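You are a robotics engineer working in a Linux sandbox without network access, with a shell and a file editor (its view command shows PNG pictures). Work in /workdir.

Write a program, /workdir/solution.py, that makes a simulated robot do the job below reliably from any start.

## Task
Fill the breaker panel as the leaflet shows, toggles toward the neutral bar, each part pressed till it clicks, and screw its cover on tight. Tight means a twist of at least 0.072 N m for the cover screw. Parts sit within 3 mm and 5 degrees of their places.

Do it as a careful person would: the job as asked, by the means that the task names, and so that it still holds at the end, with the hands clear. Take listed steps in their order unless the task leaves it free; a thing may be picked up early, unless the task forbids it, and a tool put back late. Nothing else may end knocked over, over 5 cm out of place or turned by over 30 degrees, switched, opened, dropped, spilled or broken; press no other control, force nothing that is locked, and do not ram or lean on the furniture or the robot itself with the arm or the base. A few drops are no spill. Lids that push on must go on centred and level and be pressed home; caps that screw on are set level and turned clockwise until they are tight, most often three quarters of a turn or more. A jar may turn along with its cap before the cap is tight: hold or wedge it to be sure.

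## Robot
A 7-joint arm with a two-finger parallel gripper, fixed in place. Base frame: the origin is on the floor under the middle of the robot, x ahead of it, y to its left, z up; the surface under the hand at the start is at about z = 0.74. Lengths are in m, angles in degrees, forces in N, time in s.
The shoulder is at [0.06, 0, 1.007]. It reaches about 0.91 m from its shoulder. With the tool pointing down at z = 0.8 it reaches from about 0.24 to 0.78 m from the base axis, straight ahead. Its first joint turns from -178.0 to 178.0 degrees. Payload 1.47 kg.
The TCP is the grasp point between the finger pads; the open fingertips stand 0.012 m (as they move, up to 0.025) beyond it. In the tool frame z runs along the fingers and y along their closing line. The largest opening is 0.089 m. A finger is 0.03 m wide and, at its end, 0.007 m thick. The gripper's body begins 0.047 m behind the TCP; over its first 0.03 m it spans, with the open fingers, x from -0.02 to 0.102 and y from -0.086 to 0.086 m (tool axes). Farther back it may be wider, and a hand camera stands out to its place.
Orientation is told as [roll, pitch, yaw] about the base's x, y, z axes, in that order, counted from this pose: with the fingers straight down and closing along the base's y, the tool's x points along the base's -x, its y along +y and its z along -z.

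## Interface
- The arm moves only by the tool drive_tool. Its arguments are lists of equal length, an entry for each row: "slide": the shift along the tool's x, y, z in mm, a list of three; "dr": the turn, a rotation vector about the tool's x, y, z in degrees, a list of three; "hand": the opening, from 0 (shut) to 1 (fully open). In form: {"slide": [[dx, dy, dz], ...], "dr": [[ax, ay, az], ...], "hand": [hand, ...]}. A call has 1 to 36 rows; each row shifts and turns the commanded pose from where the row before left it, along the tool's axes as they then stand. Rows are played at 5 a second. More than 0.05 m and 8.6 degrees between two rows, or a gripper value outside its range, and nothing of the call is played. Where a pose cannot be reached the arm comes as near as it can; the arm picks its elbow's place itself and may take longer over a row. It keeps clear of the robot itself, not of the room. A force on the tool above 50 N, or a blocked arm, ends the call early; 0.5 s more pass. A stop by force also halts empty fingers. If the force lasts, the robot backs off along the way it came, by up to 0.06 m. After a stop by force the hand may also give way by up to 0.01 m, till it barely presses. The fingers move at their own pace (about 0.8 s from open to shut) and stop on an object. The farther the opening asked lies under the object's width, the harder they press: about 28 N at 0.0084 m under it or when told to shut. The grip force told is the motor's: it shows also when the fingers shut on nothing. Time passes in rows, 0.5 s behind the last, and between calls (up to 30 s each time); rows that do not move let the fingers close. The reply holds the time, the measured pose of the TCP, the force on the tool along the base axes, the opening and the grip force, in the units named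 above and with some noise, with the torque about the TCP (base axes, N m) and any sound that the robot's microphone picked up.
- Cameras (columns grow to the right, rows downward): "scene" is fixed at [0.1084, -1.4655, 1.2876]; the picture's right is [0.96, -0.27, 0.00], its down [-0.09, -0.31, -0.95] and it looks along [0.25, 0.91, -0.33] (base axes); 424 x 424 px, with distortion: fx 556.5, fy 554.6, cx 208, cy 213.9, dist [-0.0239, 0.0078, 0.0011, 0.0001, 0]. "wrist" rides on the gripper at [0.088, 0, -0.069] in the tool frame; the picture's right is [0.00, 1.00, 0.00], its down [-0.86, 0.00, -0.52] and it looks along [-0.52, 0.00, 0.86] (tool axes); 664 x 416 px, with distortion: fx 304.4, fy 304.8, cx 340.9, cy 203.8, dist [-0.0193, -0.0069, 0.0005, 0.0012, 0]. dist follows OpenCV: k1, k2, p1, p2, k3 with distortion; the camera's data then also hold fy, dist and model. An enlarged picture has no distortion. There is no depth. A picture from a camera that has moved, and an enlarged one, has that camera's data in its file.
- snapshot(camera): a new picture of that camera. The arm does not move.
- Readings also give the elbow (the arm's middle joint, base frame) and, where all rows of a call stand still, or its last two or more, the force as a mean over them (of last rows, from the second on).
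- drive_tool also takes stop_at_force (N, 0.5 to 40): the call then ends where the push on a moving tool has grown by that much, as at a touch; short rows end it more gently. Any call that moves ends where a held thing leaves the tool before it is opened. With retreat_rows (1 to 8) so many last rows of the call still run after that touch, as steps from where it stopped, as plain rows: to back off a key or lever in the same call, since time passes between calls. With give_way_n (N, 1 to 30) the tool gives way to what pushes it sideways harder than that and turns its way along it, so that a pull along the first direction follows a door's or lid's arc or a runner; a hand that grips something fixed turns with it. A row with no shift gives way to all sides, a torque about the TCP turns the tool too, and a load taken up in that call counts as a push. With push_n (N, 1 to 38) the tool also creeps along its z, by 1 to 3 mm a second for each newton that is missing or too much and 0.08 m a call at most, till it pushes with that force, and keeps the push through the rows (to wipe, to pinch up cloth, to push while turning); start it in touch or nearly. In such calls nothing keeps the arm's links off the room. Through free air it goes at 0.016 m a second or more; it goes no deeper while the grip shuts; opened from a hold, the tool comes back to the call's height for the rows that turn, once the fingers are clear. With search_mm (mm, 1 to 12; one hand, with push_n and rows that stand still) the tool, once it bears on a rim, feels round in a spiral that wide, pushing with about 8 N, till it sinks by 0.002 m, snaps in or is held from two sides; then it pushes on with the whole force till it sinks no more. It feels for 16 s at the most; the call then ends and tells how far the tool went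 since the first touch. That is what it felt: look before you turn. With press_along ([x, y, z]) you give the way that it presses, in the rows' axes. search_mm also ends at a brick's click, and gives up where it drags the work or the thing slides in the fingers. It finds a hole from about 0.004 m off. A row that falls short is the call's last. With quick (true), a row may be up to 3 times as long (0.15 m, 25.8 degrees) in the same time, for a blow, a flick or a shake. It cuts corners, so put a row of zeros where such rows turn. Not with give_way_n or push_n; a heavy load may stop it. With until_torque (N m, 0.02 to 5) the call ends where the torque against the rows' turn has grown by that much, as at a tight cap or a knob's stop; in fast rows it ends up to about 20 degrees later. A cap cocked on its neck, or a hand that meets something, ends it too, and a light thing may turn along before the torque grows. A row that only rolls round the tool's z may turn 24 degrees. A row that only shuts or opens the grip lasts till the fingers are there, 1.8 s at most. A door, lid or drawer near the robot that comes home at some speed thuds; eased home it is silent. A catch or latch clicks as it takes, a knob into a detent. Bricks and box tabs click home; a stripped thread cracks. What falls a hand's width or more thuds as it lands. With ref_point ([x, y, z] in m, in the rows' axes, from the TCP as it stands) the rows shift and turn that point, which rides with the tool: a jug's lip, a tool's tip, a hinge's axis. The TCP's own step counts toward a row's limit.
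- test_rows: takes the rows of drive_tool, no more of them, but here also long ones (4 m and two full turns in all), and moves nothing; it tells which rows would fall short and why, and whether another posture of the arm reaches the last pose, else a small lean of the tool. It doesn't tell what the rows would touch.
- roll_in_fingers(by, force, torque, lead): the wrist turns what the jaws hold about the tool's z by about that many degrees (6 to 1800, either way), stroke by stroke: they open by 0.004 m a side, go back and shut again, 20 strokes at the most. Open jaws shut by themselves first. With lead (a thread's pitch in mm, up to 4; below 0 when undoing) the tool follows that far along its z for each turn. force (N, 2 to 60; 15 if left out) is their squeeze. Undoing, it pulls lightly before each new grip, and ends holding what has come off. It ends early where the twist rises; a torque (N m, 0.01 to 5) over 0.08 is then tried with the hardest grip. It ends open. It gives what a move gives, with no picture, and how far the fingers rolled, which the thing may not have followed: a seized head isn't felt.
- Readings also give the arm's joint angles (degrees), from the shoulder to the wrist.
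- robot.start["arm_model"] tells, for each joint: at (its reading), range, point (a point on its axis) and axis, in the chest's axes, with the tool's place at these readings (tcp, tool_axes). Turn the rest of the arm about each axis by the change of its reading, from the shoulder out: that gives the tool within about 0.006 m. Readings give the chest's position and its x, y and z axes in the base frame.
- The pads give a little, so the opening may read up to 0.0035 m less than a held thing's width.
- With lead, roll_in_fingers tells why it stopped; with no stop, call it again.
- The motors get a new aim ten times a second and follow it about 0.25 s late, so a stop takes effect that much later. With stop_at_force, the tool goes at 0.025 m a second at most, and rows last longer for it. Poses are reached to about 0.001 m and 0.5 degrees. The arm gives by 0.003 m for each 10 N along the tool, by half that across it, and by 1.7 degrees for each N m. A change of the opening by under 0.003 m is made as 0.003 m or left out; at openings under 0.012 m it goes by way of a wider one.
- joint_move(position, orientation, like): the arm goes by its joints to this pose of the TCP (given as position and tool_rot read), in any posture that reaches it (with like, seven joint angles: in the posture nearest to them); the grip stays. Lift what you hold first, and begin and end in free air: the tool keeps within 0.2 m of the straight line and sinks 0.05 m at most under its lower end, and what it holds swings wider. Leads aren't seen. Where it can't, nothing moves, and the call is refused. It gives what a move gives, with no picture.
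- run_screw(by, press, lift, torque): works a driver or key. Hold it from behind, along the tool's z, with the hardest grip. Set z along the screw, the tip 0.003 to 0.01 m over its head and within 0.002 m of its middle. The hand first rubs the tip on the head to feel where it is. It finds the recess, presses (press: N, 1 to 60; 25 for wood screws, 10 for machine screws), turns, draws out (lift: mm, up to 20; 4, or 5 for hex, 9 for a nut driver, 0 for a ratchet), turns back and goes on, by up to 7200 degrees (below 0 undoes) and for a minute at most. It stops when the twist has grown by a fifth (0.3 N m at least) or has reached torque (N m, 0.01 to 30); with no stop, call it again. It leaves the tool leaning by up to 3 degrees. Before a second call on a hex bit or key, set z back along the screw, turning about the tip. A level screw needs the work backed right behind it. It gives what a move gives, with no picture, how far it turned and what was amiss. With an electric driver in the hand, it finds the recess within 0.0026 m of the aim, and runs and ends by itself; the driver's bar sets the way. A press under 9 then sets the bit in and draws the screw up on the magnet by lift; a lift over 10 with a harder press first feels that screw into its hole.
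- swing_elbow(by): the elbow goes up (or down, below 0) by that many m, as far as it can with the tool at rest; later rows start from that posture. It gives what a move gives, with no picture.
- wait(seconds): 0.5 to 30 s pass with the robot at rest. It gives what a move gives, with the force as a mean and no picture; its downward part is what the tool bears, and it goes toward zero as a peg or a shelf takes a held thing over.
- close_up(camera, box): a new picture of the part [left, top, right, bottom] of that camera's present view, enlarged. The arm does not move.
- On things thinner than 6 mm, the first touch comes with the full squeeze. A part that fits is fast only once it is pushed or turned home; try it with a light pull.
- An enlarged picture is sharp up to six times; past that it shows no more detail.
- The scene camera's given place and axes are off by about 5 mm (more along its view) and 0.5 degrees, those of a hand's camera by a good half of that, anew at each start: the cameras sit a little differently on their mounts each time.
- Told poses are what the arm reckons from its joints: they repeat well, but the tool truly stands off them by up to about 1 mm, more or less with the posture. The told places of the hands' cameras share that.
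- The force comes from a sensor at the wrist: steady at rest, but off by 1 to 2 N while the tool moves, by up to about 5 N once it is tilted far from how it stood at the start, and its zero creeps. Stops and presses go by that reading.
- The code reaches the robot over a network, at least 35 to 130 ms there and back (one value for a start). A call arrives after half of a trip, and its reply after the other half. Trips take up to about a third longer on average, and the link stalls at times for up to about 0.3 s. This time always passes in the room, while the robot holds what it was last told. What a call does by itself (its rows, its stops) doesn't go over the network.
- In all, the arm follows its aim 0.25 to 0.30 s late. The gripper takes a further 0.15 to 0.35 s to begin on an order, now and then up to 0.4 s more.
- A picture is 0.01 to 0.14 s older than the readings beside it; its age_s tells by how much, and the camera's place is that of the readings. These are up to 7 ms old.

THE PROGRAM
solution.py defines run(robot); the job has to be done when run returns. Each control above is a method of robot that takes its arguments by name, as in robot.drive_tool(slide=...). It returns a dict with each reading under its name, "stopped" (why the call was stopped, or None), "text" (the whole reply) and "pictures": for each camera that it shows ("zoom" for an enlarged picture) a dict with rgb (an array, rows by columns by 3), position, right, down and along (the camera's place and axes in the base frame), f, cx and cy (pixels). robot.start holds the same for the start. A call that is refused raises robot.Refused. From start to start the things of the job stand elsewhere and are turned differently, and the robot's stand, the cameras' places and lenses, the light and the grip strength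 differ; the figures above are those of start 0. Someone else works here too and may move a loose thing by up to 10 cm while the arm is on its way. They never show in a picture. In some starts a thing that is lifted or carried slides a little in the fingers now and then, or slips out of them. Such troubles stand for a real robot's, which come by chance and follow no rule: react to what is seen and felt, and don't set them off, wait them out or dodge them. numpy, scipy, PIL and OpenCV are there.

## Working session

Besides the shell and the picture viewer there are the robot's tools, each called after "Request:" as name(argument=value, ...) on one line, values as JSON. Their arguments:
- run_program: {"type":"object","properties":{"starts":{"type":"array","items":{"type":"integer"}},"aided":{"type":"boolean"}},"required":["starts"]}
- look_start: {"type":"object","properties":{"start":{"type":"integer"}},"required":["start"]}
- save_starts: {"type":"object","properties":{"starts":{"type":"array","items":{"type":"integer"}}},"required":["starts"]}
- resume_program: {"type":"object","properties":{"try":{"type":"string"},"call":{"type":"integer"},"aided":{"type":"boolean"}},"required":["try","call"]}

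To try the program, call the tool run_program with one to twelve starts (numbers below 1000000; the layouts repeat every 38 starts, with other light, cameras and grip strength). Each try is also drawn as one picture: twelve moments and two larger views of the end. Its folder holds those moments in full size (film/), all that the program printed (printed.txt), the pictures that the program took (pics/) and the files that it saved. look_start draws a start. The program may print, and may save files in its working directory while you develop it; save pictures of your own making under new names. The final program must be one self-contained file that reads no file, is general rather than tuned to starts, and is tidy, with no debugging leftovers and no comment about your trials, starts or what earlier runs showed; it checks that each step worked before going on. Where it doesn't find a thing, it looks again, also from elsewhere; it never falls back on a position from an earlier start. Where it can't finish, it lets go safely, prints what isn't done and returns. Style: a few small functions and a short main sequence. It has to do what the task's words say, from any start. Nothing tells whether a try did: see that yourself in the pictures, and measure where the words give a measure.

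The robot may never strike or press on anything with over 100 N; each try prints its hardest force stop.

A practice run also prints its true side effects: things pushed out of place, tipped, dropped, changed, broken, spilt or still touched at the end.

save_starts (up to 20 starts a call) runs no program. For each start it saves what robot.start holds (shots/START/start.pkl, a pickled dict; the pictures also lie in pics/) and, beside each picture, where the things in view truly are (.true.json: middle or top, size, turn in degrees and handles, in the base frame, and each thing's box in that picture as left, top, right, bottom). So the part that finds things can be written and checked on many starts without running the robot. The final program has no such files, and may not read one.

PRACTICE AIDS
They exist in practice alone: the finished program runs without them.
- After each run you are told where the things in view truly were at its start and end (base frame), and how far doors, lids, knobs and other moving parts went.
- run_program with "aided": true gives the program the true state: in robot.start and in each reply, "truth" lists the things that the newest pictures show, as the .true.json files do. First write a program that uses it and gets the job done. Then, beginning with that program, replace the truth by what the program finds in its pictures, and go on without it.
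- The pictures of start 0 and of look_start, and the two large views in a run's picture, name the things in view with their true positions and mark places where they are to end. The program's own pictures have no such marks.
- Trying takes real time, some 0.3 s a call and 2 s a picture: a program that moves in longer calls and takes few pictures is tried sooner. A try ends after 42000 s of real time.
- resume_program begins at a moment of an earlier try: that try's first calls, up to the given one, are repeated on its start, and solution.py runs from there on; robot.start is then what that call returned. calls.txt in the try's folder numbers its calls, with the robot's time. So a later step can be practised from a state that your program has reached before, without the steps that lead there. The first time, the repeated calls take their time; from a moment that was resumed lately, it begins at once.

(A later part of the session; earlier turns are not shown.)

```bash
cd /workdir && cat src/c_vision.py
```

```text
# ---------------------------------------------------------------- pictures

def ramp(values, none, full):
    return np.clip((values - none) / (full - none), 0, 1)


def blurred(image, spread):
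    return cv2.GaussianBlur(image, (0, 0), spread)


def without_lines(image, length):
    """What stands out over the rows and columns of an image that run on for that length."""
    opened = [cv2.morphologyEx(image, cv2.MORPH_OPEN, np.ones(size, np.uint8)) for size in ((1, length), (length, 1))]
    return image - np.maximum(*opened)


def told_pose(picture):
    return frame(np.multiply(picture["position"], 1000), picture["down"], picture["along"])


class View:
    """A picture of the wrist camera; fix corrects the camera's told place."""

    def __init__(self, picture, fix, hand):
        self.told, self.fix, self.hand = told_pose(picture), fix, hand
        self.f, self.centre = picture["f"], np.array([picture["cx"], picture["cy"]])
        self.rgb = np.ascontiguousarray(picture["rgb"])
        self.size = np.array(self.rgb.shape[1::-1])

    def smooth(self):
        return blurred(np.float32(self.rgb), 0.9)

    def light(self):
        return blurred((np.float32(self.rgb) / 255) ** 2, 0.9)

    @property
    def pose(self):
        return self.told @ self.fix

    @property
    def eye(self):
        return self.pose[:3, 3]

    def pixels(self, points):
        p = at(inv(self.pose), points)
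        return p[..., :2] / np.maximum(p[..., 2:], 1) * self.f + self.centre

    def ground(self, pixels, z):
        """Where the rays through the pixels meet the level z."""
        flat = (np.asarray(pixels, float) - self.centre) / self.f
        rays = np.concatenate([flat, np.ones_like(flat[..., :1])], -1) @ self.pose[:3, :3].T
        return self.eye + rays * (z - self.eye[2]) / np.minimum(rays[..., 2:], -1e-3)

    def scale(self, points):
        """Pixels to a millimetre there."""
        return self.f / at(inv(self.pose), points)[..., 2]

    def cover(self, things, margin=0, above=0):
        """Mask of the pixels that the things take up, without their parts that end under a level."""
        mask = np.zeros(self.rgb.shape[:2], np.uint8)
        for thing in things:
            for solid in thing.shape.solids:
                points = at(thing.pose, solid.points)
                points = points[at(inv(self.pose), points)[:, 2] > 12]
                if len(points) and points[:, 2].max() > above:
                    hull = cv2.convexHull(self.pixels(points).round().astype(np.int32))
                    cv2.fillConvexPoly(mask, hull, 1)
                    if margin:
                        cv2.polylines(mask, [hull], True, 1, 1 + int(2 * margin * self.scale(points).min()))
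        return mask > 0

    def free(self):
        """Mask of the pixels that the fingers leave free."""
        return ~self.cover([self.hand], 1.5)

    def tones(self):
        """For each colour a picture of how surely a pixel has it, judged against the table's wood."""
        red, green, blue = np.log(self.smooth + 12).transpose(2, 0, 1)
        wood = (np.abs(red - green - 0.2) < 0.12) & (np.abs(green - blue - 0.35) < 0.16)
        wood_red, wood_yellow = (np.median(c[wood]) if wood.mean() > 0.1 else usual
                                 for c, usual in ((red - green, 0.18), (green - blue, 0.3)))
        redder, yellower = red - green - wood_red, green - blue - wood_yellow
        light = green - np.percentile(green[self.free], 85)
        tones = {"red": ramp(redder, 0.15, 0.3) * ramp(yellower - 0.4 * redder, -0.05, -0.15),
                 "blue": ramp(yellower, -0.45, -0.6),
                 "green": ramp(redder, -0.35, -0.5) * ramp(yellower, -0.3, -0.15)}
        plain = np.clip(1 - sum(tones.values()), 0, 1)
        grey = ramp(yellower, -0.1, -0.17) * plain
        tones["dark"] = np.maximum(grey * ramp(light, -0.4, -0.6), plain * ramp(light, -1.1, -1.4))
        tones["white"] = grey * ramp(light, -0.7, -0.45)
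        tones["wood"] = np.clip(1 - sum(tones.values()), 0, 1)
        return {name: tone * self.free for name, tone in tones.items()}

    def sample(self, image, pixels):
        grid = np.asarray(pixels, np.float32)
        flat = grid.reshape(len(grid), -1, 2)
        values = cv2.remap(np.asarray(image, np.float32), flat, None, cv2.INTER_LINEAR)
        return values.reshape(grid.shape[:-1] + np.shape(image)[2:])

    def sees(self, points, things=()):
        if not len(points):
            return np.zeros(0, bool)
        seen = self.sample(self.free, self.pixels(points)) > 0.99
        return seen & ~hidden(points.reshape(-1, 3), self.eye, things).reshape(seen.shape)


def edge_pieces(view, thing, others):
    """The visible pieces of a thing's outline, in its own frame."""
    lines = thing.shape.outline(at(inv(thing.pose), view.eye))
    middles, halves, _ = pieces(lines, 7)
    seen = view.sees(at(thing.pose, middles), [thing, *others])
    return middles[seen], halves[seen]


def edges_near(view, middles, halves, span):
    """The edge within span of each piece: its pixel, the direction across it, and its strength up to 1."""
    pixels = view.pixels(middles)
    along = view.pixels(middles + halves) - pixels
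    across = along[:, ::-1] * [1, -1] / (np.linalg.norm(along, axis=1, keepdims=True) + 1e-9)
    scale = view.scale(middles.mean(0))
    stride = max(0.5, scale / 8)
    count = int(np.ceil(span * scale / stride))
    offsets = np.arange(-count - 3, count + 4) * stride
    grid = (pixels[:, None, None] + along[:, None, None] * np.linspace(-0.8, 0.8, 7)[:, None]
            + across[:, None, None] * offsets[:, None, None])
    colours = view.sample(view.light, grid).mean(2)
    step = np.linalg.norm(colours[:, 4:] - colours[:, :-4], axis=2)
    low, peak, high = step[:, :-2], step[:, 1:-1], step[:, 2:]
    contrast = (peak >= np.maximum(low, high)) * peak / (colours[:, 3:-3].mean(2) + 0.02)
    places = offsets[3:-3] + stride * np.clip((high - low) / (4 * peak - 2 * low - 2 * high + 1e-9), -0.5, 0.5)
    best = np.arange(len(pixels)), (np.sqrt(contrast) * np.exp(-0.5 * (places / offsets[-2]) ** 2)).argmax(1)
    return pixels + across * places[best][:, None], across, ramp(contrast[best], 0, 0.45)


def edge_quality(views, thing, others=(), span=0.8):
    """The share of a thing's visible outline that the pictures bear out."""
    shares = []
    for view in views:
        middles, halves = edge_pieces(view, thing, others)
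        if len(middles) >= 6:
            shares += list(edges_near(view, at(thing.pose, middles), halves @ thing.pose[:3, :3].T, span)[2])
    return np.mean(shares) if shares else 0.0


def fit(thing, views, slack, others=(), spans=(4, 2, 1), axes=np.eye(4)):
    """Moves a thing till its outline lies on the pictures' edges, and tells how well it does.

    slack tells how far it may shift along and turn about the axes.
    """
    slack, first = np.array(slack, float), thing.moved(np.eye(4))
    loose, x = np.nonzero(slack)[0], np.zeros(6)

    def apply(values):
        x[loose] = values
        thing.pose = first.nudged(x, axes).pose

    def misfit(values):
        apply(values)
        parts = [((view.pixels(at(thing.pose, middles)) - found) * across).sum(1) * weight
                 for view, middles, found, across, weight in matches]
        return np.concatenate(parts + [values / slack[loose]])

    for span in spans:
        matches = []
        for view in views:
            middles, halves = edge_pieces(view, thing, others)
            if len(middles) >= 6:
                found, across, strength = edges_near(view, at(thing.pose, middles), halves @ thing.pose[:3, :3].T, span)
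                matches.append((view, middles, found, across, strength / view.scale(thing.middle) / (0.3 * span)))
        apply(least_squares(misfit, x[loose], loss="cauchy", x_scale=slack[loose], max_nfev=15).x)
    return edge_quality(views, thing, others)


def refit(thing, views, slack, others=(), axes=np.eye(4)):
    """Like fit, from several first guesses; the farther it moves the thing, the better that has to fit."""
    best, most = thing, -1.0
    for steps in itertools.product(*[(0, -1, 1) if extent > 2 else (0,) for extent in slack]):
        guess = thing.nudged(np.multiply(steps, slack), axes)
        fit(guess, views, slack, others, (2, 1, 0.6), axes)
        score = edge_quality(views, guess, others, 0.5) - 0.006 * np.hypot(*gap(guess.pose, thing.pose))
        if score > most:
            best, most = guess, score
    thing.pose = best.pose
    return edge_quality(views, thing, others)


ON_TABLE = (10, 10, 0, 0, 0, 10)


def likeness_at(view, thing, maps, zoom, reach):
    """Slides a drawing of the thing over the maps; gives the best likeness and the shift in pixels."""
    eye = at(inv(thing.pose), view.eye)
    pad = int(np.clip(1.5 * thing.shape.radius * view.scale(thing.middle) * zoom, 8, 80)) + 4
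    corner = (view.pixels(thing.middle) * zoom).round().astype(int) - pad
    drawing = np.zeros((2 * pad + 1, 2 * pad + 1, 2), np.float32)
    for solid in sorted(thing.shape.solids, key=lambda s: -np.linalg.norm(s.corners.mean(0) - eye)):
        outline = (view.pixels(at(thing.pose, solid.corners)) * zoom - corner) * 16
        cv2.fillConvexPoly(drawing, cv2.convexHull(outline.astype(np.int32)), (not solid.dark, solid.dark), shift=4)
    halo = cv2.dilate(drawing.max(2), np.ones((7, 7)))[..., None]
    side = 2 * (pad + reach) + 1
    window = cv2.warpAffine(maps, np.c_[np.eye(2), reach - corner], (side, side))
    scores = (cv2.matchTemplate(window, drawing, cv2.TM_CCORR)
              - cv2.matchTemplate(np.maximum(window, 0), halo - drawing, cv2.TM_CCORR) * 0.6)
    _, best, _, where = cv2.minMaxLoc(scores / (drawing.sum() + 1))
    return best, (np.array(where) - reach) / zoom


def match(view, guess, mask, reach, headings):
    """Turns a guess by each of the headings and slides it; gives the thing that fits best, and its likeness."""
    zoom = min(1.0, 28 / guess.shape.radius / view.scale(guess.middle))
    maps = (1.4 * np.dstack([view.tones[KINDS[guess.kind].colour], view.tones["dark"]]) - 0.4) * mask[..., None]
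    maps = cv2.warpAffine(blurred(maps, 0.4 / zoom), np.eye(2, 3) * zoom,
                          (view.size * zoom).astype(int))
    guesses = [guess.turned(angle) for angle in headings]
    for keep, step in ((4, 4), (2, 2), (1, 0)):
        found = []
        for thing in guesses:
            likeness, offset = likeness_at(view, thing, maps, zoom, int(reach * view.scale(guess.middle) * zoom) + 2)
            middle = view.ground(view.pixels(thing.middle) + offset, thing.middle[2])
            found.append((thing.moved(shift(*middle - thing.middle)), likeness))
        found, reach = sorted(found, key=lambda pair: -pair[1])[:keep], reach / 3
        guesses = [thing.turned(side * step) for thing, _ in found for side in (-1, 0, 1)]
    return found[0]


def blobs(view, mask, least):
    """Patches of the mask of at least so many square millimetres: their areas and places on the table."""
    _, _, stats, middles = cv2.connectedComponentsWithStats(mask.astype(np.uint8))
    for area, middle in zip(stats[1:, cv2.CC_STAT_AREA], middles[1:]):
        place = view.ground(middle, TABLE + 12)
        if area >= least * view.scale(place) ** 2:
            yield area / view.scale(place) ** 2, place - 12 * UP


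def spot(views, kind, others, table, near=None, least=1.6):
    """The best thing of a kind that the views show on the table among the others, or None."""
    shape, colour, rests = KINDS[kind]
    masks = [view.free & view.cover([table]) & ~view.cover(others, 2) for view in views]
    seeds = [(area, place, view, mask) for view, mask in zip(views, masks)
             for area, place in blobs(view, (view.tones[colour] > 0.5) & mask, shape.radius ** 2 / 10)]
    seeds.sort(key=lambda seed: -seed[0] if near is None else np.linalg.norm(seed[1] - near) - seed[0] / 30)
    best, most = None, least
    for _, place, view, mask in seeds[:6]:
        for rest in rests:
            thing, likeness = match(view, resting(kind, rest, place), mask, 0.7 * shape.radius, range(0, 360, 12))
            if likeness > 0.2:
                quality = fit(thing, views, ON_TABLE, others, spans=(5, 3, 1.5))
                if likeness + 2 * quality > most:
                    best, most = thing, likeness + 2 * quality
        if most > 2.2:
            break
    return best


def ripple(view, bar):
    """How plainly the view shows the row of studs where the bar has it."""
    ys = np.arange(-48, 48, 0.5)
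    points = at(bar.pose, [[[x, y, z] for y in ys] for x in (-2, 0, 2) for z in (9, 10.5)])
    greys = view.sample(np.log(view.smooth + 30), view.pixels(points))
    waves = [np.abs(np.exp(2j * np.pi * ys / pitch) @ greys) / len(ys) for pitch in (12, 6)]
    return np.linalg.norm(waves, axis=(0, 2)).mean()


def rolled_by_studs(view, bar, others):
    """Of the ways that a bar can lie along its line, the one that the view bears out."""
    line = frame([0, 0, 0], bar.pose[:3, 1], UP)
    options = [resting("bar", line @ rest, [*bar.middle[:2], TABLE]) for rest in KINDS["bar"].rests]
    for option in options:
        fit(option, [view], (4, 4, 0, 0, 0, 2), others)
    return options[np.argmax([ripple(view, option) for option in options[:3]] + [0.06])]


def is_reversed(views, thing, others=()):
    """Whether a thing is a breaker whose dark toggle shows at the other end of its nose."""
    leads, toggle = [], np.array([[x, y, z] for x, z in ((-7.5, 66), (-8.7, 69)) for y in (-2, 0, 2)])
    ends = at(thing.pose, [toggle, toggle * [-1, 1, 1]])
    for view in views:
        seen = view.sees(ends, [Thing("body", BLANK, thing.pose), *others]).all(0)
        shades = view.sample(np.log(view.smooth.max(2) + 20), view.pixels(ends))
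        leads += list((shades[0] - shades[1])[seen])
    return thing.shape is BREAKER and sum(leads) > 0.45 * len(leads)


def leaflet_in(view, panel):
    """The leaflet that stands behind the panel."""
    guess = Thing("leaflet", LEAFLET, panel.pose @ shift(180, 20))
    leaflet, _ = match(view, guess, view.free & ~view.cover([panel]), 90, range(-12, 13, 4))
    return leaflet if fit(leaflet, [view], ON_TABLE, [panel], spans=(12, 6, 3, 1.5)) > 0.6 else None


def table_in(views, panel):
    """The part of the table top that was seen, as the room over it."""
    chart = Chart(panel.pose, (-450, 400), (-750, 750), 4.0)
    wood = chart.draw(views, lambda view: view.tones["wood"])[0] > 0.5
    corners = chart.points[ndimage.binary_opening(wood, np.ones((16, 16)))]
    corners = corners[ConvexHull(corners[:, :2]).vertices]
    return Thing("table", Shape([Solid(np.vstack([corners, corners + 30 * UP]))]), np.eye(4))


def inset(table, points):
    """How far each point lies inside the table's edge."""
    sides = table.shape.planes[np.abs(table.shape.planes[:, 2]) < 0.5]
    return -(points @ sides[:, :3].T + sides[:, 3]).max(1)


def clutter_in(views, panel, known, table):
    """Whatever else lies on the table, as rows of blocks that are about as high as they are wide."""
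    def busy(view):
        grey = np.log(view.smooth[..., 1] + 40)
        return (np.abs(grey - blurred(grey, 2)) > 0.028) & ~view.cover(known, 8)

    chart = Chart(shift(z=8) @ panel.pose, (-450, 400), (-750, 750), 1.5)
    mask = chart.draw(views, busy)[0] > 0.5
    mask[mask] = inset(table, chart.points[mask]) > 10
    patches, count = ndimage.label(ndimage.binary_closing(mask, np.ones((7, 7))))
    for number in range(1, count + 1):
        points = chart.points[patches == number]
        along = np.linalg.svd(points - points.mean(0), full_matrices=False)[2][0]
        pose = frame([*points.mean(0)[:2], TABLE], along, UP)
        x, y, _ = at(inv(pose), points).T
        if np.ptp(y) > 40 and np.ptp(x) > 14:
            slices = [np.abs(y - middle) < 11 for middle in np.arange(y.min() + 10, y.max() + 10, 20)]
            yield Thing("clutter", Shape([cuboid((x[s].min() - 1, x[s].max() + 1), (y[s].min() - 1, y[s].max() + 1),
                                                 (0, np.clip(np.ptp(x[s]), 18, 32))) for s in slices]), pose)


def specks(chart, views, others, margin, above=0):
    """How much each cell of a chart stands out from the lines and areas around it."""
    total, count = np.zeros(chart.points.shape[:2]), np.zeros(chart.points.shape[:2])
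    lines = [np.ones(size, np.uint8) for size in ((1, int(10 / chart.cell) * 2 + 1), (int(10 / chart.cell) * 2 + 1, 1))]
    for view in views:
        pixels = view.pixels(chart.points)
        image = view.sample(np.log(view.smooth[..., 2] + 30), pixels)
        opened = np.maximum(*[cv2.morphologyEx(image, cv2.MORPH_OPEN, line) for line in lines])
        closed = np.minimum(*[cv2.morphologyEx(image, cv2.MORPH_CLOSE, line) for line in lines])
        seen = view.sample(view.free & ~view.cover(others, margin, above), pixels) > 0.99
        total, count = total + seen * (closed - opened), count + seen
    return total / np.maximum(count, 1)


def screws_in(views, panel, known, table):
    """The specks on the table that may be screws, the plainest first."""
    chart = Chart(shift(z=4) @ panel.pose, (-300, 300), (-750, 750), 1.5)
    scores = blurred(specks(chart, views, known, 8), 2)
    peaks = (scores == ndimage.maximum_filter(scores, 11)) & (scores > 0.12)
    places = chart.points[peaks][np.argsort(-scores[peaks])] - 4 * UP
    return [resting("screw", LYING, place)
            for place in places[inset(table, places) > 5][:5]]


def screws_on(views, earlier, panel, level, known):
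    """The specks over a level of the panel that may be screws: what glints, or what differs from earlier views."""
    chart, total, count = Chart(panel.pose @ shift(z=level + 4), (-118, 69), (-123, 124), 1.0), 0, 0
    for view, old in zip(views, earlier):
        image, was = (v and v.sample(np.log(v.smooth[..., 2] + 60), v.pixels(chart.points)) for v in (view, old))
        seen = view.sees(chart.points, known) & (not old or old.sees(chart.points))
        if old:
            image = np.abs(image - np.clip(image, ndimage.minimum_filter(was, 3), ndimage.maximum_filter(was, 3)))
        total += seen * np.minimum(blurred(without_lines(image, 11), 1.5), 0.25)
        count += seen
    scores = blurred(total / np.maximum(count, 3), 1.5)
    peaks = (scores == ndimage.maximum_filter(scores, 25)) & (scores > 0.08)
    places = chart.points[peaks][np.argsort(-scores[peaks])[:3]] - 4 * UP
    return [Thing("screw", SCREW, resting("screw", LYING, place).pose, stray=True) for place in places]


def roughness_in(chart, views, known):
    """How much fine detail, other than long lines, the views show at each cell of a chart."""
    total = 0
    for view in views:
        image = view.sample(np.log(view.rgb[..., 2] + 40.0), view.pixels(chart.points))
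        rough = blurred(np.abs(blurred(image, 0.7) - blurred(image, 3)), 1.5)
        total += np.sqrt(without_lines(rough, 61)) * view.sees(chart.points, known)
    return np.dstack([total] * 3)


def rough_screws(views, guess, panel, known):
    """Screws that look roughly like what lies or stands near a guess, each with the axes of its heading."""
    ground, white = (rectangle((-14, 14), (-9, 9), 0), (0, 0, 0)), (1, 1, 1)
    lying = [ground, (rectangle((4.5, 9), (-4.8, 4.8), 0), white), (rectangle((-9, 5), (-2.8, 2.8), 0), white)]
    standing = [ground, (ring(5, 0), white)]
    for rise in (0, 3, 7, 12, 17) if guess.stray else (0,):
        level = np.r_[guess.middle[:2], guess.lowest + rise + 4]
        chart = Chart(frame(level, panel.pose[:3, 1], UP), (-27, 27), (-27, 27), 0.33)
        roughness = roughness_in(chart, views, known)
        for rest, patches, headings in ((LYING, lying, range(0, 360, 10)), (ON_HEAD, standing, [0])):
            pose, likeness = chart.match(roughness, patches, headings)
            axes = frame([0, 0, 0], pose[:3, 1], UP)
            if likeness > 0.6 - 0.2 * guess.stray:
                yield resting("screw", axes @ rest, pose[:3, 3] - 4 * UP), axes


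def screw_near(views, guess, panel, known):
    """The screw near a guess whose outline fits best and that neither floats nor sinks in, or None."""
    best, most = None, 0.58
    for screw, axes in rough_screws(views, guess, panel, known):
        lies = screw.pose[2, 2] > -0.5
        quality = refit(screw, views, (1.5, 1.5, 2 * guess.stray, 0, 18 * guess.stray * lies, 6 * lies), known, axes)
        off = clearance(screw, known) * guess.stray
        quality -= 0.02 * abs(off) + 0.06 * max(0, guess.lowest - screw.lowest - 1)
        if quality > most:
            best, most = Thing("screw", SCREW, shift(z=max(0, -off)) @ screw.pose, guess.stray), quality
        if most > 0.83:
            break
    return best


class Chart:
    """A level grid of cells for views from above; rows run along its frame's y, columns along x."""

    def __init__(self, pose, x, y, cell):
        self.pose, self.cell = pose @ shift(x[0], y[0]), cell
        xs, ys = np.meshgrid(np.arange(0, x[1] - x[0], cell), np.arange(0, y[1] - y[0], cell))
        self.points = at(self.pose, np.dstack([xs, ys, 0 * xs]))

    def cells(self, points):
        return at(inv(self.pose), points)[..., :2] / self.cell

    def draw(self, views, image_of):
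        """Takes each cell from the view that looks most steeply onto it; also tells which were seen."""
        chart, nearest = None, np.full(self.points.shape[:2], np.inf)
        for view in views:
            pixels = view.pixels(self.points)
            values = view.sample(image_of(view), pixels)
            off = np.linalg.norm((self.points - view.eye)[..., :2], axis=2)
            take = (view.sample(view.free, pixels) > 0.99) & (off < nearest)
            chart = np.zeros_like(values) if chart is None else chart
            chart[take], nearest[take] = values[take], off[take]
        return chart, np.isfinite(nearest)

    def match(self, image, patches, headings):
        """The pose and likeness where a drawing of coloured patches, the first the largest, fits best."""
        middle, best = patches[0][0].mean(0) * [1, 1, 0], (None, -1.0)
        half = np.ceil(np.ptp(patches[0][0], axis=0)[:2] / 2 / self.cell).astype(int)
        drawing = np.zeros((2 * half[1] + 1, 2 * half[0] + 1, 3), np.float32)
        drawing[:] = patches[0][1]
        for corners, colour in patches[1:]:
            outline = ((corners - middle)[:, :2] / self.cell + half) * 16
            cv2.fillConvexPoly(drawing, outline.round().astype(np.int32), colour, shift=4)
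        side = int(np.hypot(*image.shape[:2]))
        for angle in headings:
            warp = cv2.getRotationMatrix2D((image.shape[1] / 2, image.shape[0] / 2), float(angle), 1)
            warp[:, 2] += (side - np.array(image.shape[1::-1])) / 2
            turned = cv2.warpAffine(image, warp, (side, side))
            _, likeness, _, corner = cv2.minMaxLoc(cv2.matchTemplate(turned, drawing, cv2.TM_CCOEFF_NORMED))
            if likeness > best[1]:
                x, y = cv2.invertAffineTransform(warp) @ [*(corner + half), 1] * self.cell
                best = self.pose @ shift(x, y) @ turn(z=angle) @ shift(*-middle), likeness
        return best


def panel_in(view, near=None):
    """The panel's pose by its row of copper contacts, or None."""
    if near is None:
        chart, headings = Chart(shift(z=TABLE + SOCKET), (100, 850), (-600, 700), 3.0), range(0, 180, 4)
    else:
        chart, headings = Chart(near @ shift(z=SOCKET), (-70, 70), (-135, 135), 1.0), range(-6, 7, 2)
    image, _ = chart.draw([view], lambda v: v.smooth)
    warmth = np.clip(image[..., :1] - image[..., 2:], 0, None).repeat(3, axis=2)
    patches = [(rectangle((-33, 33), (-92, 92), 0), (0, 0, 0))] + [(c, (1, 1, 1)) for c in CONTACTS]
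    pose, likeness = chart.match(warmth, patches, headings)
    if likeness < 0.55:
        return None
    strip = Chart(shift(z=RIM), (-114, -76), (-115, 115), 4).points
    return min((shift(z=-SOCKET) @ pose @ turn(z=angle) for angle in ((0, 180) if near is None else (0,))),
               key=lambda way: view.sample(view.tones["wood"], view.pixels(at(way, strip))).mean())


def calibrate(panel, views):
    """Fits the panel's pose and the camera's true place to the views; tells the misfit that is left."""
    marks = np.vstack([rectangle((-30, 30), (-85, 85), SOCKET), [[0, POST, RIM], [0, -POST, RIM]]])
    first, sightings = panel.pose, []
    for view in views:
        seen = Thing("panel", PANEL, panel_in(view, first))
        if seen.pose is not None and fit(seen, [view], (5, 5, 8, 1, 1, 2), spans=(3, 2, 1, 0.6)) > 0.85:
            sightings.append((view, view.pixels(at(seen.pose, marks))))
    if len(sightings) < 4:
        return np.inf

    def misfit(x):
        panel.pose = first @ motion([*x[:3], 0, 0, x[3]])
        views[0].fix[:] = motion(x[4:])
        parts = [(view.pixels(at(panel.pose, marks)) - pixels).ravel() / view.scale(panel.middle)
                 for view, pixels in sightings]
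        return np.concatenate(parts + [0.6 * x[2:3], 0.6 * x[4:] / [2, 2, 4, 0.3, 0.3, 0.3]])

    return np.sqrt(np.mean(misfit(least_squares(misfit, np.zeros(10)).x) ** 2))
```

```bash
cd /workdir && cat src/e_bench.py && cat src/a_geom.py
```

```text
# ---------------------------------------------------------------- looking

STAND = Thing("stand", Shape([cuboid((-200, 150), 130, (700, 750)), cuboid((-30, 150), 90, (750, 1060))]), np.eye(4))


class Bench:
    """The arm, its camera, and all that is known to be on the table."""

    def __init__(self, robot):
        self.robot, self.arm, self.fix, self.rng = robot, Arm(robot), np.eye(4), np.random.default_rng(0)
        self.lens = robot.start["pictures"]["wrist"]
        self.mounts = [inv(self.arm.pose) @ told_pose(self.lens)]
        self.panel, self.before, self.table, self.fixed, self.loose = None, None, None, [STAND], []
        self.wanted, self.surveys, self.taken_at, self.setbacks = ["cover", *LEAFLET_ORDER, "bar"], 0, None, 0

    @property
    def mount(self):
        """The camera's told pose in the tool frame."""
        return np.mean(self.mounts, axis=0)

    def obstacles(self, but=None):
        return [thing for thing in self.fixed + self.loose if thing is not but]

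    @contextlib.contextmanager
    def without(self, thing):
        loose, self.loose = self.loose, [other for other in self.loose if other is not thing]
        try:
            yield
        finally:
            self.loose = loose

    def hover(self, pose, away):
        """Goes to the place away from a pose, in a posture from which the arm gets to the pose."""
        kinematics = self.arm.kinematics
        joints = kinematics.posture(pose)
        joints = None if joints is None else kinematics.follow(away(pose), joints)
        if joints is None:
            raise Trouble("the place is out of reach")
        self.arm.travel(joints, self.obstacles())

    def picture(self, target=None, half=None):
        """A picture of all that lies within half of the target, or of the whole view."""
        size = np.array(self.lens["rgb"].shape[1::-1])
        low, high = np.zeros(2), size
        if target is not None:
            seen = at(inv(self.arm.pose @ self.mount @ self.fix), target)
            middle = self.lens["f"] * seen[:2] / seen[2] + [self.lens["cx"], self.lens["cy"]]
            span = size * np.clip(self.lens["f"] * half / seen[2] / size[1], 0.08, 0.5)
            low = np.clip(middle - span, 0, size - 2 * span)
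            high = low + 2 * span
        box = np.r_[low, high].round().astype(int).tolist()
        picture = self.robot.close_up(camera="wrist", box=box)["pictures"]["zoom"]
        self.mounts.append(inv(self.arm.pose) @ told_pose(picture))
        return View(picture, self.fix, hand_at(told_pose(picture) @ inv(self.mount), self.arm.width))

    def viewpoints(self, target, distance, bearing, lean):
        """Tool poses that see the target in the free part of the picture, the best first.

        The camera sits on the side of the hand that bearing gives and looks down, leaning by lean toward the hand.
        """
        outward = turn(z=heading(target - self.arm.kinematics.points[0]))
        sight = self.mount @ turn(x=13) @ shift(z=distance)
        options = itertools.product((0, 12, -12, 24, 36, 48), (0, 20, -20, 45, -45, 90, -90, 180))
        for tilt, spin in sorted(options, key=lambda option: 2 * abs(option[0]) + abs(option[1])):
            axes = outward @ turn(y=-tilt) @ inv(outward) @ turn(z=bearing + spin) @ turn(y=lean)
            yield shift(*target) @ axes @ frame([0, 0, 0], [-1, 0, 0], -UP) @ inv(sight)

    def look(self, target, half, distance, bearing=None, lean=0, aside=(0, 0, 0), past=()):
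        """Takes the camera over the target, or that far aside of it, for a picture of it past some things."""
        bearing, mount = heading(self.arm.pose[:3, 0]) if bearing is None else bearing, self.mount
        poses = [pose for k in (1, 1.2, 1.5) for pose in self.viewpoints(target + aside, k * distance, bearing, lean)]
        for pose in sorted(poses, key=lambda pose: hidden(target[None], (pose @ mount)[:3, 3], past)[0]):
            joints = self.arm.kinematics.posture(pose)
            if joints is not None and joints[1] > -0.75 and self.arm.room(joints, self.obstacles()) > 25:
                self.arm.travel(joints, self.obstacles())
                return self.picture(target, half)
        raise Trouble("no place to look from")

    def look_twice(self, target, half, distance, lean=20):
        """Two pictures of the target from different sides."""
        outward = heading(target - self.arm.kinematics.points[0])
        side = np.copysign(50, np.cross(turn(z=outward)[:3, 0], self.arm.pose[:3, 0])[2])
        return [self.look(target, half, distance, outward + angle, lean) for angle in (side, -side)]

    def look_round(self, target, half, distance):
        """Three pictures of the target from all round, a little otherwise each time."""
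        outward = heading(target - self.arm.kinematics.points[0]) + self.rng.uniform(-15, 15)
        return [self.look(target, half, distance, outward + angle, lean, past=[self.panel])
                for angle, lean in ((75, 22), (0, -15), (-75, 22))]


def panel_views(bench):
    """Pictures of the panel from all round, always from the same places."""
    pose = bench.panel.pose
    bench.arm.grip(89)
    return [bench.look(at(pose, [0, 0, 20]), 125, distance, heading(pose[:3, 0]) + side, lean, aside * pose[:3, 1])
            for side, distance, lean, aside in ((90, 230, 28, 0), (0, 250, 0, 110), (0, 250, 0, -110),
                                                (0, 250, -22, 0), (-90, 330, -12, 0), (-90, 230, 28, 0))]


def find_panel(bench):
    """Finds the panel, and learns the camera's true place from several views of it."""
    pose = panel_in(bench.picture())
    for bearing in (0, -45, 45):
        if pose is None:
            pose = panel_in(bench.look(at(turn(z=bearing), [520, 0, TABLE]), 400, 480, bearing))
    if pose is not None:
        pose = panel_in(bench.look(pose[:3, 3], 200, 400, heading(pose[:3, 0])))
    if pose is None:
        raise Trouble("the panel is not in sight")
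    panel = bench.panel = Thing("panel", PANEL, pose)
    behind = Thing("leaflet", Shape([cuboid((200, 500), 330, (0, 280))]), pose)
    bench.fixed = [STAND, panel, behind]
    bench.before = panel_views(bench)
    if calibrate(panel, bench.before) > 0.8:
        raise Trouble("the views of the panel do not agree")
    view = bench.look(at(pose, [200, 20, 30]), 190, 400, heading(pose[:3, 0]), -20)
    bench.fixed[2] = leaflet_in(view, panel) or behind


def inspect(bench, old):
    """Looks closely at a loose thing; gives it as it lies now, or None."""
    others, reach = bench.obstacles(old), old.shape.radius + 60
    if old.shape is SCREW:
        views = (bench.look_round if old.stray or bench.setbacks else bench.look_twice)(old.middle, 45, 170)
        known = [other for other in others if other.kind not in ("screw", "clutter")]
        return screw_near(views, old, bench.panel, known)
    view = bench.look(old.middle, reach, 110 + 1.3 * reach)
    thing = spot([view], old.kind, others, bench.table, near=old.middle)
    if thing and old.shape is BAR:
        thing = rolled_by_studs(view, thing, others)
    if thing and is_reversed([view], thing, others):
        thing.pose = thing.pose @ turn(z=180)
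    if thing and not bench.setbacks and edge_quality([view], thing, others) > 0.6:
        return thing
    views = bench.look_round(old.middle, reach, 110 + 1.3 * reach)
    quality = fit(thing, views, ON_TABLE, others, (2, 1)) if thing else 0
    if thing and is_reversed(views, thing, others):
        thing.pose = thing.pose @ turn(z=180)
    stray = quality < 0.75 and fallen(views, [None] * 3, old.kind, others, old.middle, reach / 2)
    if stray and edge_quality(views, stray, others) > quality + 0.1:
        return stray
    return thing if quality > 0.5 else None


def find_strays(bench, views, kinds):
    """Looks for missing parts in and on the panel, and wherever the views show something like them."""
    close, middle = panel_views(bench), at(bench.panel.pose, PANEL.middle)
    if "cover" not in bench.wanted:
        bench.loose += screws_on(close, bench.before, bench.panel, LID, bench.fixed)
    for kind in kinds:
        thing = fallen(close, bench.before, kind, bench.obstacles(), middle, 100 + KINDS[kind].shape.radius)
        rough = not thing and spot(views, kind, bench.obstacles(), bench.table, least=0.7)
        bench.loose += filter(None, [inspect(bench, rough) if rough else thing])


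def survey(bench):
    """Looks over the whole table, each time from other places, and notes what lies where."""
    pose, (far, aside) = bench.panel.pose, ((140, 0), (170, 50), (110, -50))[bench.surveys % 3]
    bench.surveys += 1
    bench.arm.grip(0)
    views = [bench.look(at(pose, [x, y + aside, 10]), 150, 420, heading(pose[:3, 0]))
             for x, y in ((-120, 350), (far, 350), (far, -30), (-120, -30), (-120, -410), (far, -410))]
    bench.table, bench.loose, missing = bench.table or table_in(views, bench.panel), [], []
    for kind in bench.wanted:
        thing = spot(views, kind, bench.obstacles(), bench.table)
        (bench.loose if thing else missing).append(thing or kind)
    if missing or not bench.wanted:
        find_strays(bench, views, missing)
    bench.loose += clutter_in(views, bench.panel, bench.obstacles(), bench.table)
    bench.loose += screws_in(views, bench.panel, bench.obstacles(), bench.table)
"""Fills a breaker panel as its leaflet shows and screws the cover on.

Lengths are in millimetres, angles in degrees; a pose is a 4x4 matrix in the base frame.
"""
import collections
import contextlib
import functools
import itertools

import cv2
import numpy as np
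from scipy import ndimage
from scipy.optimize import least_squares
from scipy.spatial import ConvexHull
from scipy.spatial.transform import Rotation

TABLE = 740.0
UP = np.array([0.0, 0.0, 1.0])


class Trouble(Exception):
    """A step did not work."""


# ---------------------------------------------------------------- geometry

def unit(v):
    return np.asarray(v, float) / np.linalg.norm(v)


def cross(a, b):
    return a[..., [1, 2, 0]] * b[..., [2, 0, 1]] - a[..., [2, 0, 1]] * b[..., [1, 2, 0]]


def shift(x=0.0, y=0.0, z=0.0):
    T = np.eye(4)
    T[:3, 3] = x, y, z
    return T


def turn(x=0.0, y=0.0, z=0.0):
    """The pose turned by a rotation vector."""
    T = np.eye(4)
    T[:3, :3] = cv2.Rodrigues(np.radians([float(x), float(y), float(z)]))[0]
    return T


def motion(six):
    return shift(*six[:3]) @ turn(*six[3:])


def frame(origin, y, z):
    """The pose at origin with its z axis along z and its y axis nearest to y."""
    T = shift(*origin)
    T[:3, 2] = unit(z)
    T[:3, 0] = unit(np.cross(y, z))
    T[:3, 1] = np.cross(T[:3, 2], T[:3, 0])
    return T


def inv(T):
    return np.linalg.inv(T)


def at(T, points):
    return np.asarray(points, float) @ T[:3, :3].T + T[:3, 3]


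def rotvec(T):
    return np.degrees(Rotation.from_matrix(T[:3, :3]).as_rotvec())


def heading(v):
    return np.degrees(np.arctan2(v[1], v[0]))


def gap(A, B):
    """Distance and angle between two poses."""
    return np.linalg.norm(A[:3, 3] - B[:3, 3]), np.linalg.norm(rotvec(inv(A) @ B))


def spun(pose, angle):
    """The pose turned about the upright through its origin."""
    return shift(*pose[:3, 3]) @ turn(z=angle) @ shift(*-pose[:3, 3]) @ pose


def upright(pose):
    """A tool's pose tilted till it points straight down."""
    return frame(pose[:3, 3], pose[:3, 1], -UP)


def between(A, B, step=40.0, spin=0.0):
    """Poses on the straight way from A (left out) to B; spin is the part of the turn that is about the upright."""
    rest, way = rotvec(inv(A) @ spun(B, -spin)), B[:3, 3] - A[:3, 3]
    n = max(1, int(np.ceil(max(np.linalg.norm(way) / step, np.hypot(np.linalg.norm(rest), spin) / 7.8))))
    return [spun(shift(*way * k / n) @ A @ turn(*rest * k / n), spin * k / n) for k in range(1, n + 1)]


DOWN = turn(y=180)


def tip_reach(width):
    """How far the fingertips stand beyond the TCP at an opening."""
    return np.sqrt(55.0 ** 2 - (width / 2 - 9.0) ** 2) - 30.0
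```

```bash
cd /workdir && cat src/f_handling.py
```

```text
# ---------------------------------------------------------------- taking and putting down

PLAY, HOVER, STEEPEST = 12.0, 75.0, 77.0
Grip = collections.namedtuple("Grip", "pose width flaw play", defaults=[PLAY])
SIGHT = unit([-88, 0, 85])


def pinches(middle, across, width, depths, sides=(0,), angles=range(0, 360, 15), rolls=(0, 180), flaw=0):
    """Tool poses in a thing's frame that close across it; the first depth and the first side are the best."""
    axes = frame(middle, across, -UP if across[2] == 0 else [1, 0, 0])
    return [Grip(axes @ turn(y=angle) @ turn(z=roll) @ shift(side, 0, depth - tip_reach(width)), width,
                 flaw + abs(depth - depths[0]) + abs(side - sides[0]) / 2)
            for depth, side, angle, roll in itertools.product(depths, sides, angles, rolls)]


# The grips by which the parts are fitted.
FITTING = {BAR: pinches([0, 0, 0], [1, 0, 0], 12, [0], angles=[0]),
           **dict.fromkeys([BREAKER, BLANK], pinches([0, 0, 53], [1, 0, 0], 38, [7], [5], angles=[0], rolls=[180])),
           COVER: pinches([HANDLE, 0, 12], [1, 0, 0], 12, [3], angles=[0]),
           SCREW: pinches([0, 0, 0], [0, 1, 0], 9, [3], [12.5], angles=[-80], rolls=[180])}


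def is_sound(shape, grip):
    """Whether both pads bear on the thing, and nothing else of the hand comes near it."""
    hand, tip = hand_shape(grip.width + 6), tip_reach(grip.width)
    for side in (1 - grip.width / 2, grip.width / 2 - 1):
        pad = [[x, side, tip - back] for x in range(-14, 15, 2) for back in range(1, 30, 2)]
        if 4 * np.sum(shape.distance(at(grip.pose, pad)) < 0) < 45:
            return False
    return min(shape.distance(at(grip.pose, hand.points)).min(),
               hand.distance(at(inv(grip.pose), shape.points)).min()) > 1.4


def scoops(bench, screw, margin):
    """Grips of a lying screw with the fingertips just off what it lies on; it turns to fit as they shut."""
    ends, reach = at(screw.pose, [[0, 0, 0], [0, 0, -15]]), tip_reach(9)
    tilts = [(pitch, 0) for pitch in range(-32, 33, 8)] + list(itertools.product((0, 16, -16), (12, -12)))
    for spin, (pitch, lean) in itertools.product(square_spins(bench), tilts):
        axes = shift(*ends[0]) @ turn(z=spin) @ DOWN @ turn(y=pitch) @ turn(x=lean)
        spread, askew = at(inv(axes) @ screw.pose, SCREW.corners)[:, 1], abs(axes[:3, 1] @ screw.pose[:3, 2])
        opening = round(np.ptp(spread) + 5)
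        for side, rise in itertools.product(np.arange(-13.5, 14, 1.5), (0, 2, 5)):
            pose = axes @ shift(side, (spread.max() + spread.min()) / 2, -reach)
            pose = pose @ shift(z=(screw.lowest + rise - hand_at(pose, opening).lowest) / pose[2, 2])
            x, _, z = at(inv(pose), ends).T
            head, tip = np.minimum(15 - np.abs(x), reach - z)
            hold = min(head, tip + 2 if askew > 0.75 else 4, 4)
            if hold >= 1.5:
                flaw = 6 * (4 - hold) + 8 * askew + abs(lean) / 3 + abs(side) / 10 + bench.rng.uniform(0, 3)
                yield Grip(inv(screw.pose) @ shift(z=margin + 0.1) @ pose, 9, flaw, opening - 9)


def square_spins(bench):
    """Headings all round, among them those that are square to the panel."""
    return heading(bench.panel.pose[:3, 0]) + np.arange(0, 360, 15)


@functools.lru_cache(maxsize=None)
def grips_for(shape):
    """All the ways to hold a thing of that shape."""
    if shape is COVER:
        grips = (pinches([HANDLE, 0, 12], [1, 0, 0], 12, (6, 2, -2, -5), (0, 8, -8))
                 + pinches([HANDLE, 0, 12], [0, 1, 0], 48, (6, 2, -2, -5), (0, 6, -6), flaw=10))
    elif shape is BAR:
        shape = Shape(BAR.solids[:1])
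        grips = [grip._replace(flaw=grip.flaw + 20 * (grip.pose[1, :3] @ SIGHT) ** 8)
                 for y in (0, 15, -15, 30, -30) for across, width in (([1, 0, 0], 12), ([0, 0, 1], 16))
                 for grip in pinches([0, y, 0], across, width, (3, -1, -5, -9), flaw=abs(y) / 5)]
    else:
        grips = (pinches([0, 0, 26], [1, 0, 0], 72, (7, 2, -2, -6), (0, 7, -7))
                 + pinches([0, 0, 53], [1, 0, 0], 38, (6, 1, -3, -7), (0, 5, -5, 10, -10), flaw=15)
                 + pinches([12, 0, 30], [0, 0, 1], 60, (7, 2, -2, -6), (0, 6, -6, 12, -12), flaw=20))
        for x, z in ((0, 50), (22, 25), (-22, 25), (0, 15)):
            grips += pinches([x, 0, z], [0, 1, 0], 24, (8, 0), flaw=25)
    grips = [grip for grip in grips if is_sound(shape, grip)]
    return grips + [grip._replace(flaw=grip.flaw + 30, play=6) for grip in grips]


def slant(pose):
    """How far the tool is tilted from straight down."""
    return np.degrees(np.arccos(np.clip(-pose[2, 2], -1, 1)))


def backed_off(pose):
    return pose @ shift(z=-HOVER)


def lifted(pose):
    return shift(z=HOVER) @ pose


def has_access(bench, place, grip, obstacles, margin):
    """Whether the hand can work by a grip on a thing at a place, with the ways to it from behind and above free."""
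    pose, kinematics = place @ grip.pose, bench.arm.kinematics
    shut = hand_at(pose, grip.width)
    if shut.lowest < TABLE + 1.4 or clearance(shut, obstacles, margin, table=False) < margin:
        return False
    ways = between(backed_off(pose), pose, 19)[::-1] + between(pose, lifted(pose), 25)
    if any(clearance(hand_at(stop, grip.width + grip.play), obstacles, margin, table=False) < margin for stop in ways):
        return False
    joints = kinematics.posture(pose)
    return (joints is not None and clearance(kinematics.wrist(joints), obstacles) > 15
            and all(kinematics.follow(stop, joints) is not None
                    for stop in (backed_off(pose), lifted(pose), shift(z=-8) @ pose)))


def usable(bench, thing, grips, rest, margin):
    """The grips, the best first, by which a thing can be taken as it lies and be put down as rest lies."""
    slants = np.array([[slant(lying.pose @ grip.pose) for lying in (thing, rest)] for grip in grips])
    whims = bench.rng.uniform(0, 6 * max(0, bench.setbacks - 1), len(grips))
    for n in np.argsort([grip.flaw for grip in grips] + (slants ** 2).sum(1) / 200 + whims):
        if (slants[n].max() < STEEPEST and hand_at(rest.pose @ grips[n].pose, grips[n].width).lowest > TABLE + 1.4
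                and has_access(bench, thing.pose, grips[n], bench.obstacles(thing), margin)):
            yield grips[n]


def free_places(bench, thing):
    """Open places on the table: roomy, near, away from the table's edge and not beyond the panel, if may be."""
    places = Chart(shift(z=TABLE + 2), (150, 700), (-600, 600), 20).points.reshape(-1, 3)
    room = np.min([other.shape.distance(at(inv(other.pose), places)) for other in bench.obstacles(thing)], 0)
    edge = inset(bench.table, places)
    reach = np.linalg.norm((places - bench.arm.kinematics.points[0])[:, :2], axis=1)
    back = inv(bench.panel.pose)
    beyond = PANEL.screen(at(back, places), at(back, [*thing.middle[:2], TABLE + 2])) > 0
    cost = (np.abs(reach - 450) / 6 + np.linalg.norm(places - thing.middle, axis=1) / 15
            - np.minimum(room, 90) - np.minimum(edge, 150) / 2 + 40 * beyond)
    cost[np.minimum(room, edge) < min(thing.shape.radius + 5, 105)] = np.inf
    for _ in range(8):
        if np.isfinite(cost.min()):
            place = places[cost.argmin()]
            cost[np.linalg.norm(places - place, axis=1) < 60] = np.inf
            yield place - 2 * UP


def stagings(bench, thing, grip, rest):
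    """Where a thing held by a grip can be put down turned by rest."""
    others = bench.obstacles(thing)
    for place in free_places(bench, thing):
        outward = unit((place - bench.arm.kinematics.points[0]) * [1, 1, 0])
        staged = [resting(thing.kind, turn(z=angle) @ rest, place) for angle in range(0, 360, 30)]
        for goal in sorted(staged, key=lambda goal: -outward @ (goal.pose @ grip.pose)[:3, :3] @ [1, 0, 3]):
            if (clearance(goal, others, 5, table=False) >= 5 and inset(bench.table, goal.corners).min() > -10
                    and has_access(bench, goal.pose, grip._replace(play=PLAY), others, 10)):
                yield goal


def next_rests(thing):
    """How a thing is to be put down next on its way to standing upright."""
    if thing.shape is BAR and abs(thing.pose[2, 1]) < 0.5 and thing.pose[2, 2] < 0.5:
        return ON_SIDE
    return UPRIGHT


def ways_on(bench, thing, margin):
    """Grips that bring a thing nearer to its place, each with the rest that follows (None for the place)."""
    if thing.stray and thing.shape is not COVER:
        return
    if thing.pose[2, 2] > 0.5 or thing.shape is SCREW:
        yield from ((grip, None) for grip in usable(bench, thing, FITTING[thing.shape], thing, margin))
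        return
    yield from ways_over(bench, thing, next_rests(thing), margin)


def is_on_head(thing):
    return thing.shape is SCREW and thing.pose[2, 2] < -0.8


def settled(thing):
    """A thing as it will lie once it is let go."""
    if thing.shape is not SCREW:
        return thing
    return resting("screw", turn(z=heading(thing.pose[:3, 2])) @ LYING, [*thing.middle[:2], TABLE])


def ways_over(bench, thing, rests, margin):
    """The best few grips that take a thing over into each of the rests."""
    grips = list(scoops(bench, thing, margin)) if thing.shape is SCREW else grips_for(thing.shape)
    for rest in rests:
        after = resting(thing.kind, rest, TABLE * UP)
        for grip in itertools.islice(usable(bench, thing, grips, after, margin), 6):
            yield grip, rest


def ways_out(bench, thing):
    """The best level shifts of a thing with their merits: not blocked, and ending in reach with room round it."""
    probes = np.vstack([ring(thing.shape.radius + more, z) for more, z in ((3, 1), (9, 1), (12, 8), (22, 8), (32, 8))])
    middle, obstacles = thing.middle, bench.obstacles(thing)

    def merit(way):
        block = min(clearance(thing.moved(shift(*way * k / 8 + 2 * UP)), obstacles, 0) for k in range(1, 9))
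        room = np.sum(~hidden(middle + way + probes, middle + way, obstacles))
        return room + 8 * block - np.linalg.norm(way) / 10 - 0.7 * bench.arm.kinematics.beyond(middle + way)

    ways = np.vstack([ring(length, 0) for length in (10, 18, 30, 50, 80)])
    ways = ways[~hidden(middle + ways, middle, obstacles)]
    return sorted(zip(map(merit, ways), ways), key=lambda pair: -pair[0])[:20]


def sweeps(bench, thing):
    """Ways to move a thing with a fingertip behind it or on its top: merit, grip, shift and number of strokes."""
    centre = np.zeros(3) if thing.shape is SCREW else thing.shape.middle
    top = at(thing.pose, centre) + 200 * thing.shape.screen(centre[None], centre + 200 * thing.pose[2, :3])[0] * UP
    corners, height = thing.corners - thing.middle, 13 if is_on_head(thing) else 1.6
    kinematics = bench.arm.kinematics
    far, outward = kinematics.beyond(thing.middle), unit((thing.middle - kinematics.points[0]) * [1, 1, 0])
    lean = turn(*min(45, far / 2.7) * cross(outward, UP))
    for (merit, way), spin, finger in itertools.product(ways_out(bench, thing), square_spins(bench), (0, 1, -1)):
        axes, ahead, width = lean @ turn(z=spin) @ DOWN, unit(way), 50 * abs(finger)
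        half, along = np.array([15, 3.5 if finger else 7]), np.abs(ahead @ axes[:3, :2]) + 1e-6
        tool = shift(z=half @ np.abs(axes[2, :2])) @ axes @ shift(0, finger * (width / 2 + 3.5), -tip_reach(width))
        rear = ((corners + (corners[:, 2:] - corners[:, 2].min()) * lean[:3, 2] * [-1, -1, 0]) @ ahead).min()
        behind = [*thing.middle[:2], thing.lowest + height] + ahead * (rear - half @ along)
        for side, gap_left in itertools.product((0, 4, -4), (2, 0, -2)):
            pose = shift(*behind + side * cross(UP, ahead) - gap_left * ahead) @ tool
            yield merit + 8 + half[::-1] @ along - abs(side) + 2 * gap_left, Grip(pose, width, 0, 0), way, 1
        for back in range(-12, 13, 3):
            pose = shift(*top - back * np.sign(ahead @ axes[:3, 0]) * axes[:3, 0]) @ tool
            yield merit + min((half + [back, 0]) / along) / 2 - 5, Grip(pose, width, 0, 0), way, 3


def rake(arm, pose, legs):
    """Lowers the fingertip toward a pose before each leg of a level way, and lifts it after the last."""
    if not arm.move(shift(z=10) @ pose, 5, stop_at_force=4):
        for leg in legs:
            arm.move(shift(z=pose[2, 3] - 4 - arm.aim[2, 3]) @ arm.aim, 1, stop_at_force=3)
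            arm.move(shift(*leg) @ arm.aim, 3, stop_at_force=15)
    arm.move(shift(z=12) @ arm.aim)


def sweep(bench, thing):
    """Moves a thing that can't be gripped toward the open."""
    arm, others = bench.arm, bench.obstacles(thing)
    for _, grip, way, strokes in sorted(sweeps(bench, thing), key=lambda option: bench.rng.uniform(0, 5) - option[0]):
        if all(has_access(bench, shift(*way * share), grip, others, 1.0) for share in (0, 1, 0.7, 0.4, 0.2)):
            arm.grip(grip.width)
            bench.hover(grip.pose, lifted)
            for _ in range(strokes):
                rake(arm, grip.pose, [way - UP] if strokes > 1 else [5 * unit(way), way - 5 * unit(way)])
            arm.move(lifted(arm.aim), 10)
            return


def next_move(bench, thing):
    """The grip to take a thing by, and where to put it down if it can't go to its place yet."""
    aside, margins = sorted(KINDS[thing.kind].rests, key=lambda rest: -rest[2, :3] @ thing.pose[2, :3]), (5, 1.2)
    if thing.shape is SCREW:
        aside, margins = [shift(*-thing.pose[:3, 3]) @ thing.pose], (2.4, 1.4) * (thing.stray or not is_on_head(thing))
    awkward = []
    for grip, rest in itertools.chain(ways_on(bench, thing, 5), ways_on(bench, thing, 1.5),
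                                      *[ways_over(bench, thing, aside, margin) for margin in margins]):
        if rest is None:
            return grip, None
        for goal in itertools.islice(stagings(bench, thing, grip, rest), 24):
            with bench.without(thing):
                if any(ways_on(bench, settled(goal), 5)):
                    if bench.arm.could_glide(thing.pose @ grip.pose, goal.pose @ grip.pose):
                        return grip, goal
                    awkward.append((grip, goal))
    if awkward:
        return awkward[0]
    sweep(bench, thing)
    raise Trouble(f"the {thing.kind} part could not be gripped where it lay")


def locate(bench, known, kind):
    """The handiest of the known parts of a kind, as it lies now."""
    if kind == "screw":
        known.sort(key=lambda thing: thing.stray)
    else:
        known = sorted(known, key=lambda t: np.linalg.norm(t.middle[:2]) - 1000 * t.pose[2, 2] - 3000 * t.stray)[:1]
    for old in known:
        thing = old if old.stray and kind != "screw" else inspect(bench, old)
        bench.loose.remove(old)
        if thing:
            bench.loose.append(thing)
            return thing
    raise Trouble(f"no {kind} part is in sight")


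def take(bench, thing, grip):
    """Checks a thing's place from just behind the grip, and grips it."""
    arm, others = bench.arm, bench.obstacles(thing)
    arm.grip(grip.width + grip.play)
    bench.hover(thing.pose @ grip.pose, backed_off)
    view = bench.picture(thing.middle, thing.shape.radius + 10)
    slack = 1.5 if thing.shape is SCREW else 4
    if not thing.stray and refit(thing, [view], (slack, slack, 0, 0, 0, 3), others) < 0.45:
        raise Trouble(f"the {thing.kind} part is not where it was")
    pose = thing.pose @ grip.pose
    if arm.move(shift(z=2 * (thing.shape is SCREW)) @ pose, 5, stop_at_force=5):
        raise Trouble(f"something is in the way to the {thing.kind} part")
    if thing.shape is SCREW:
        arm.move(shift(z=-5) @ pose, 1, stop_at_force=2)
    arm.grip(0)
    scooped = thing.shape is SCREW and grip.flaw > 0
    if not (3.5 < arm.width < 19 if scooped else abs(arm.width - grip.width) < (5.5 if thing.stray else 3)):
        raise Trouble(f"the fingers missed the {thing.kind} part")
    bench.loose.remove(thing)
    arm.load, bench.taken_at = Thing(thing.kind, thing.shape, inv(grip.pose)), pose


def carry(bench, goal):
    """Takes the load over its goal."""
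    arm = bench.arm
    pose = goal @ inv(arm.load.pose)
    if not arm.glide([pose, backed_off(pose)], bench.obstacles()):
        arm.move(lifted(arm.aim), 15)
        bench.hover(pose, lifted)


def check_load(bench):
    """Sees how the load sits in the fingers; gives that view."""
    arm = bench.arm
    view = bench.picture(at(arm.pose, arm.load.middle), arm.load.shape.radius + 25)
    held = arm.load.moved(view.hand.pose)
    slack = (0, 0.3, 2.1, 0, 2, 0) if held.shape is SCREW else (4, 1, 4, 0, 6, 0)
    if refit(held, [view], slack, axes=view.hand.pose) < 0.55:
        raise Trouble(f"the {held.kind} part has shifted in the fingers")
    arm.load = held.moved(inv(view.hand.pose))
    return view


def release(bench, things, play=PLAY):
    """Opens the fingers, notes the load among the things, and backs off."""
    arm = bench.arm
    things.append(arm.load.moved(arm.pose))
    arm.load = None
    arm.grip(arm.width + play)
    if arm.move(backed_off(arm.aim), 15):
        arm.move(lifted(arm.aim), 10)
    return things[-1]


def put(bench, goal):
    """Sets the load down on the table."""
    arm = bench.arm
    carry(bench, goal.pose)
    if goal.shape is not SCREW:
        check_load(bench)
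    pose = goal.pose @ inv(arm.load.pose)
    if arm.move(shift(z=18 if goal.shape is SCREW else 10) @ pose, 5, stop_at_force=5):
        raise Trouble(f"something is in the way of the {goal.kind} part")
    arm.move(shift(z=-3) @ pose, 1, stop_at_force=2.5)
    thing = release(bench, bench.loose)
    thing.pose = goal.pose
    return thing


def fetch(bench, kind):
    """Gets a part into the hand as it is to be fitted, by way of the table as often as that takes."""
    thing = locate(bench, [thing for thing in bench.loose if thing.kind == kind], kind)
    for _ in range(5):
        grip, goal = next_move(bench, thing)
        take(bench, thing, grip)
        if goal is None:
            return
        unsure, thing = thing.stray or thing.shape is SCREW, put(bench, goal)
        if unsure:
            thing = locate(bench, [thing], kind)
    raise Trouble(f"the {kind} part does not come upright")


def recover(bench):
    """Puts a load back where it was taken, and gets the hand clear."""
    arm = bench.arm
    if arm.load:
        arm.move(lifted(arm.aim), 10)
        bench.hover(bench.taken_at, lifted)
        arm.move(shift(z=-3) @ bench.taken_at, 3, stop_at_force=3)
        release(bench, bench.loose)
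    elif arm.pose[2, 3] < TABLE + 110:
        arm.grip(min(89, arm.width + PLAY))
        arm.move(backed_off(arm.aim), 10)
```

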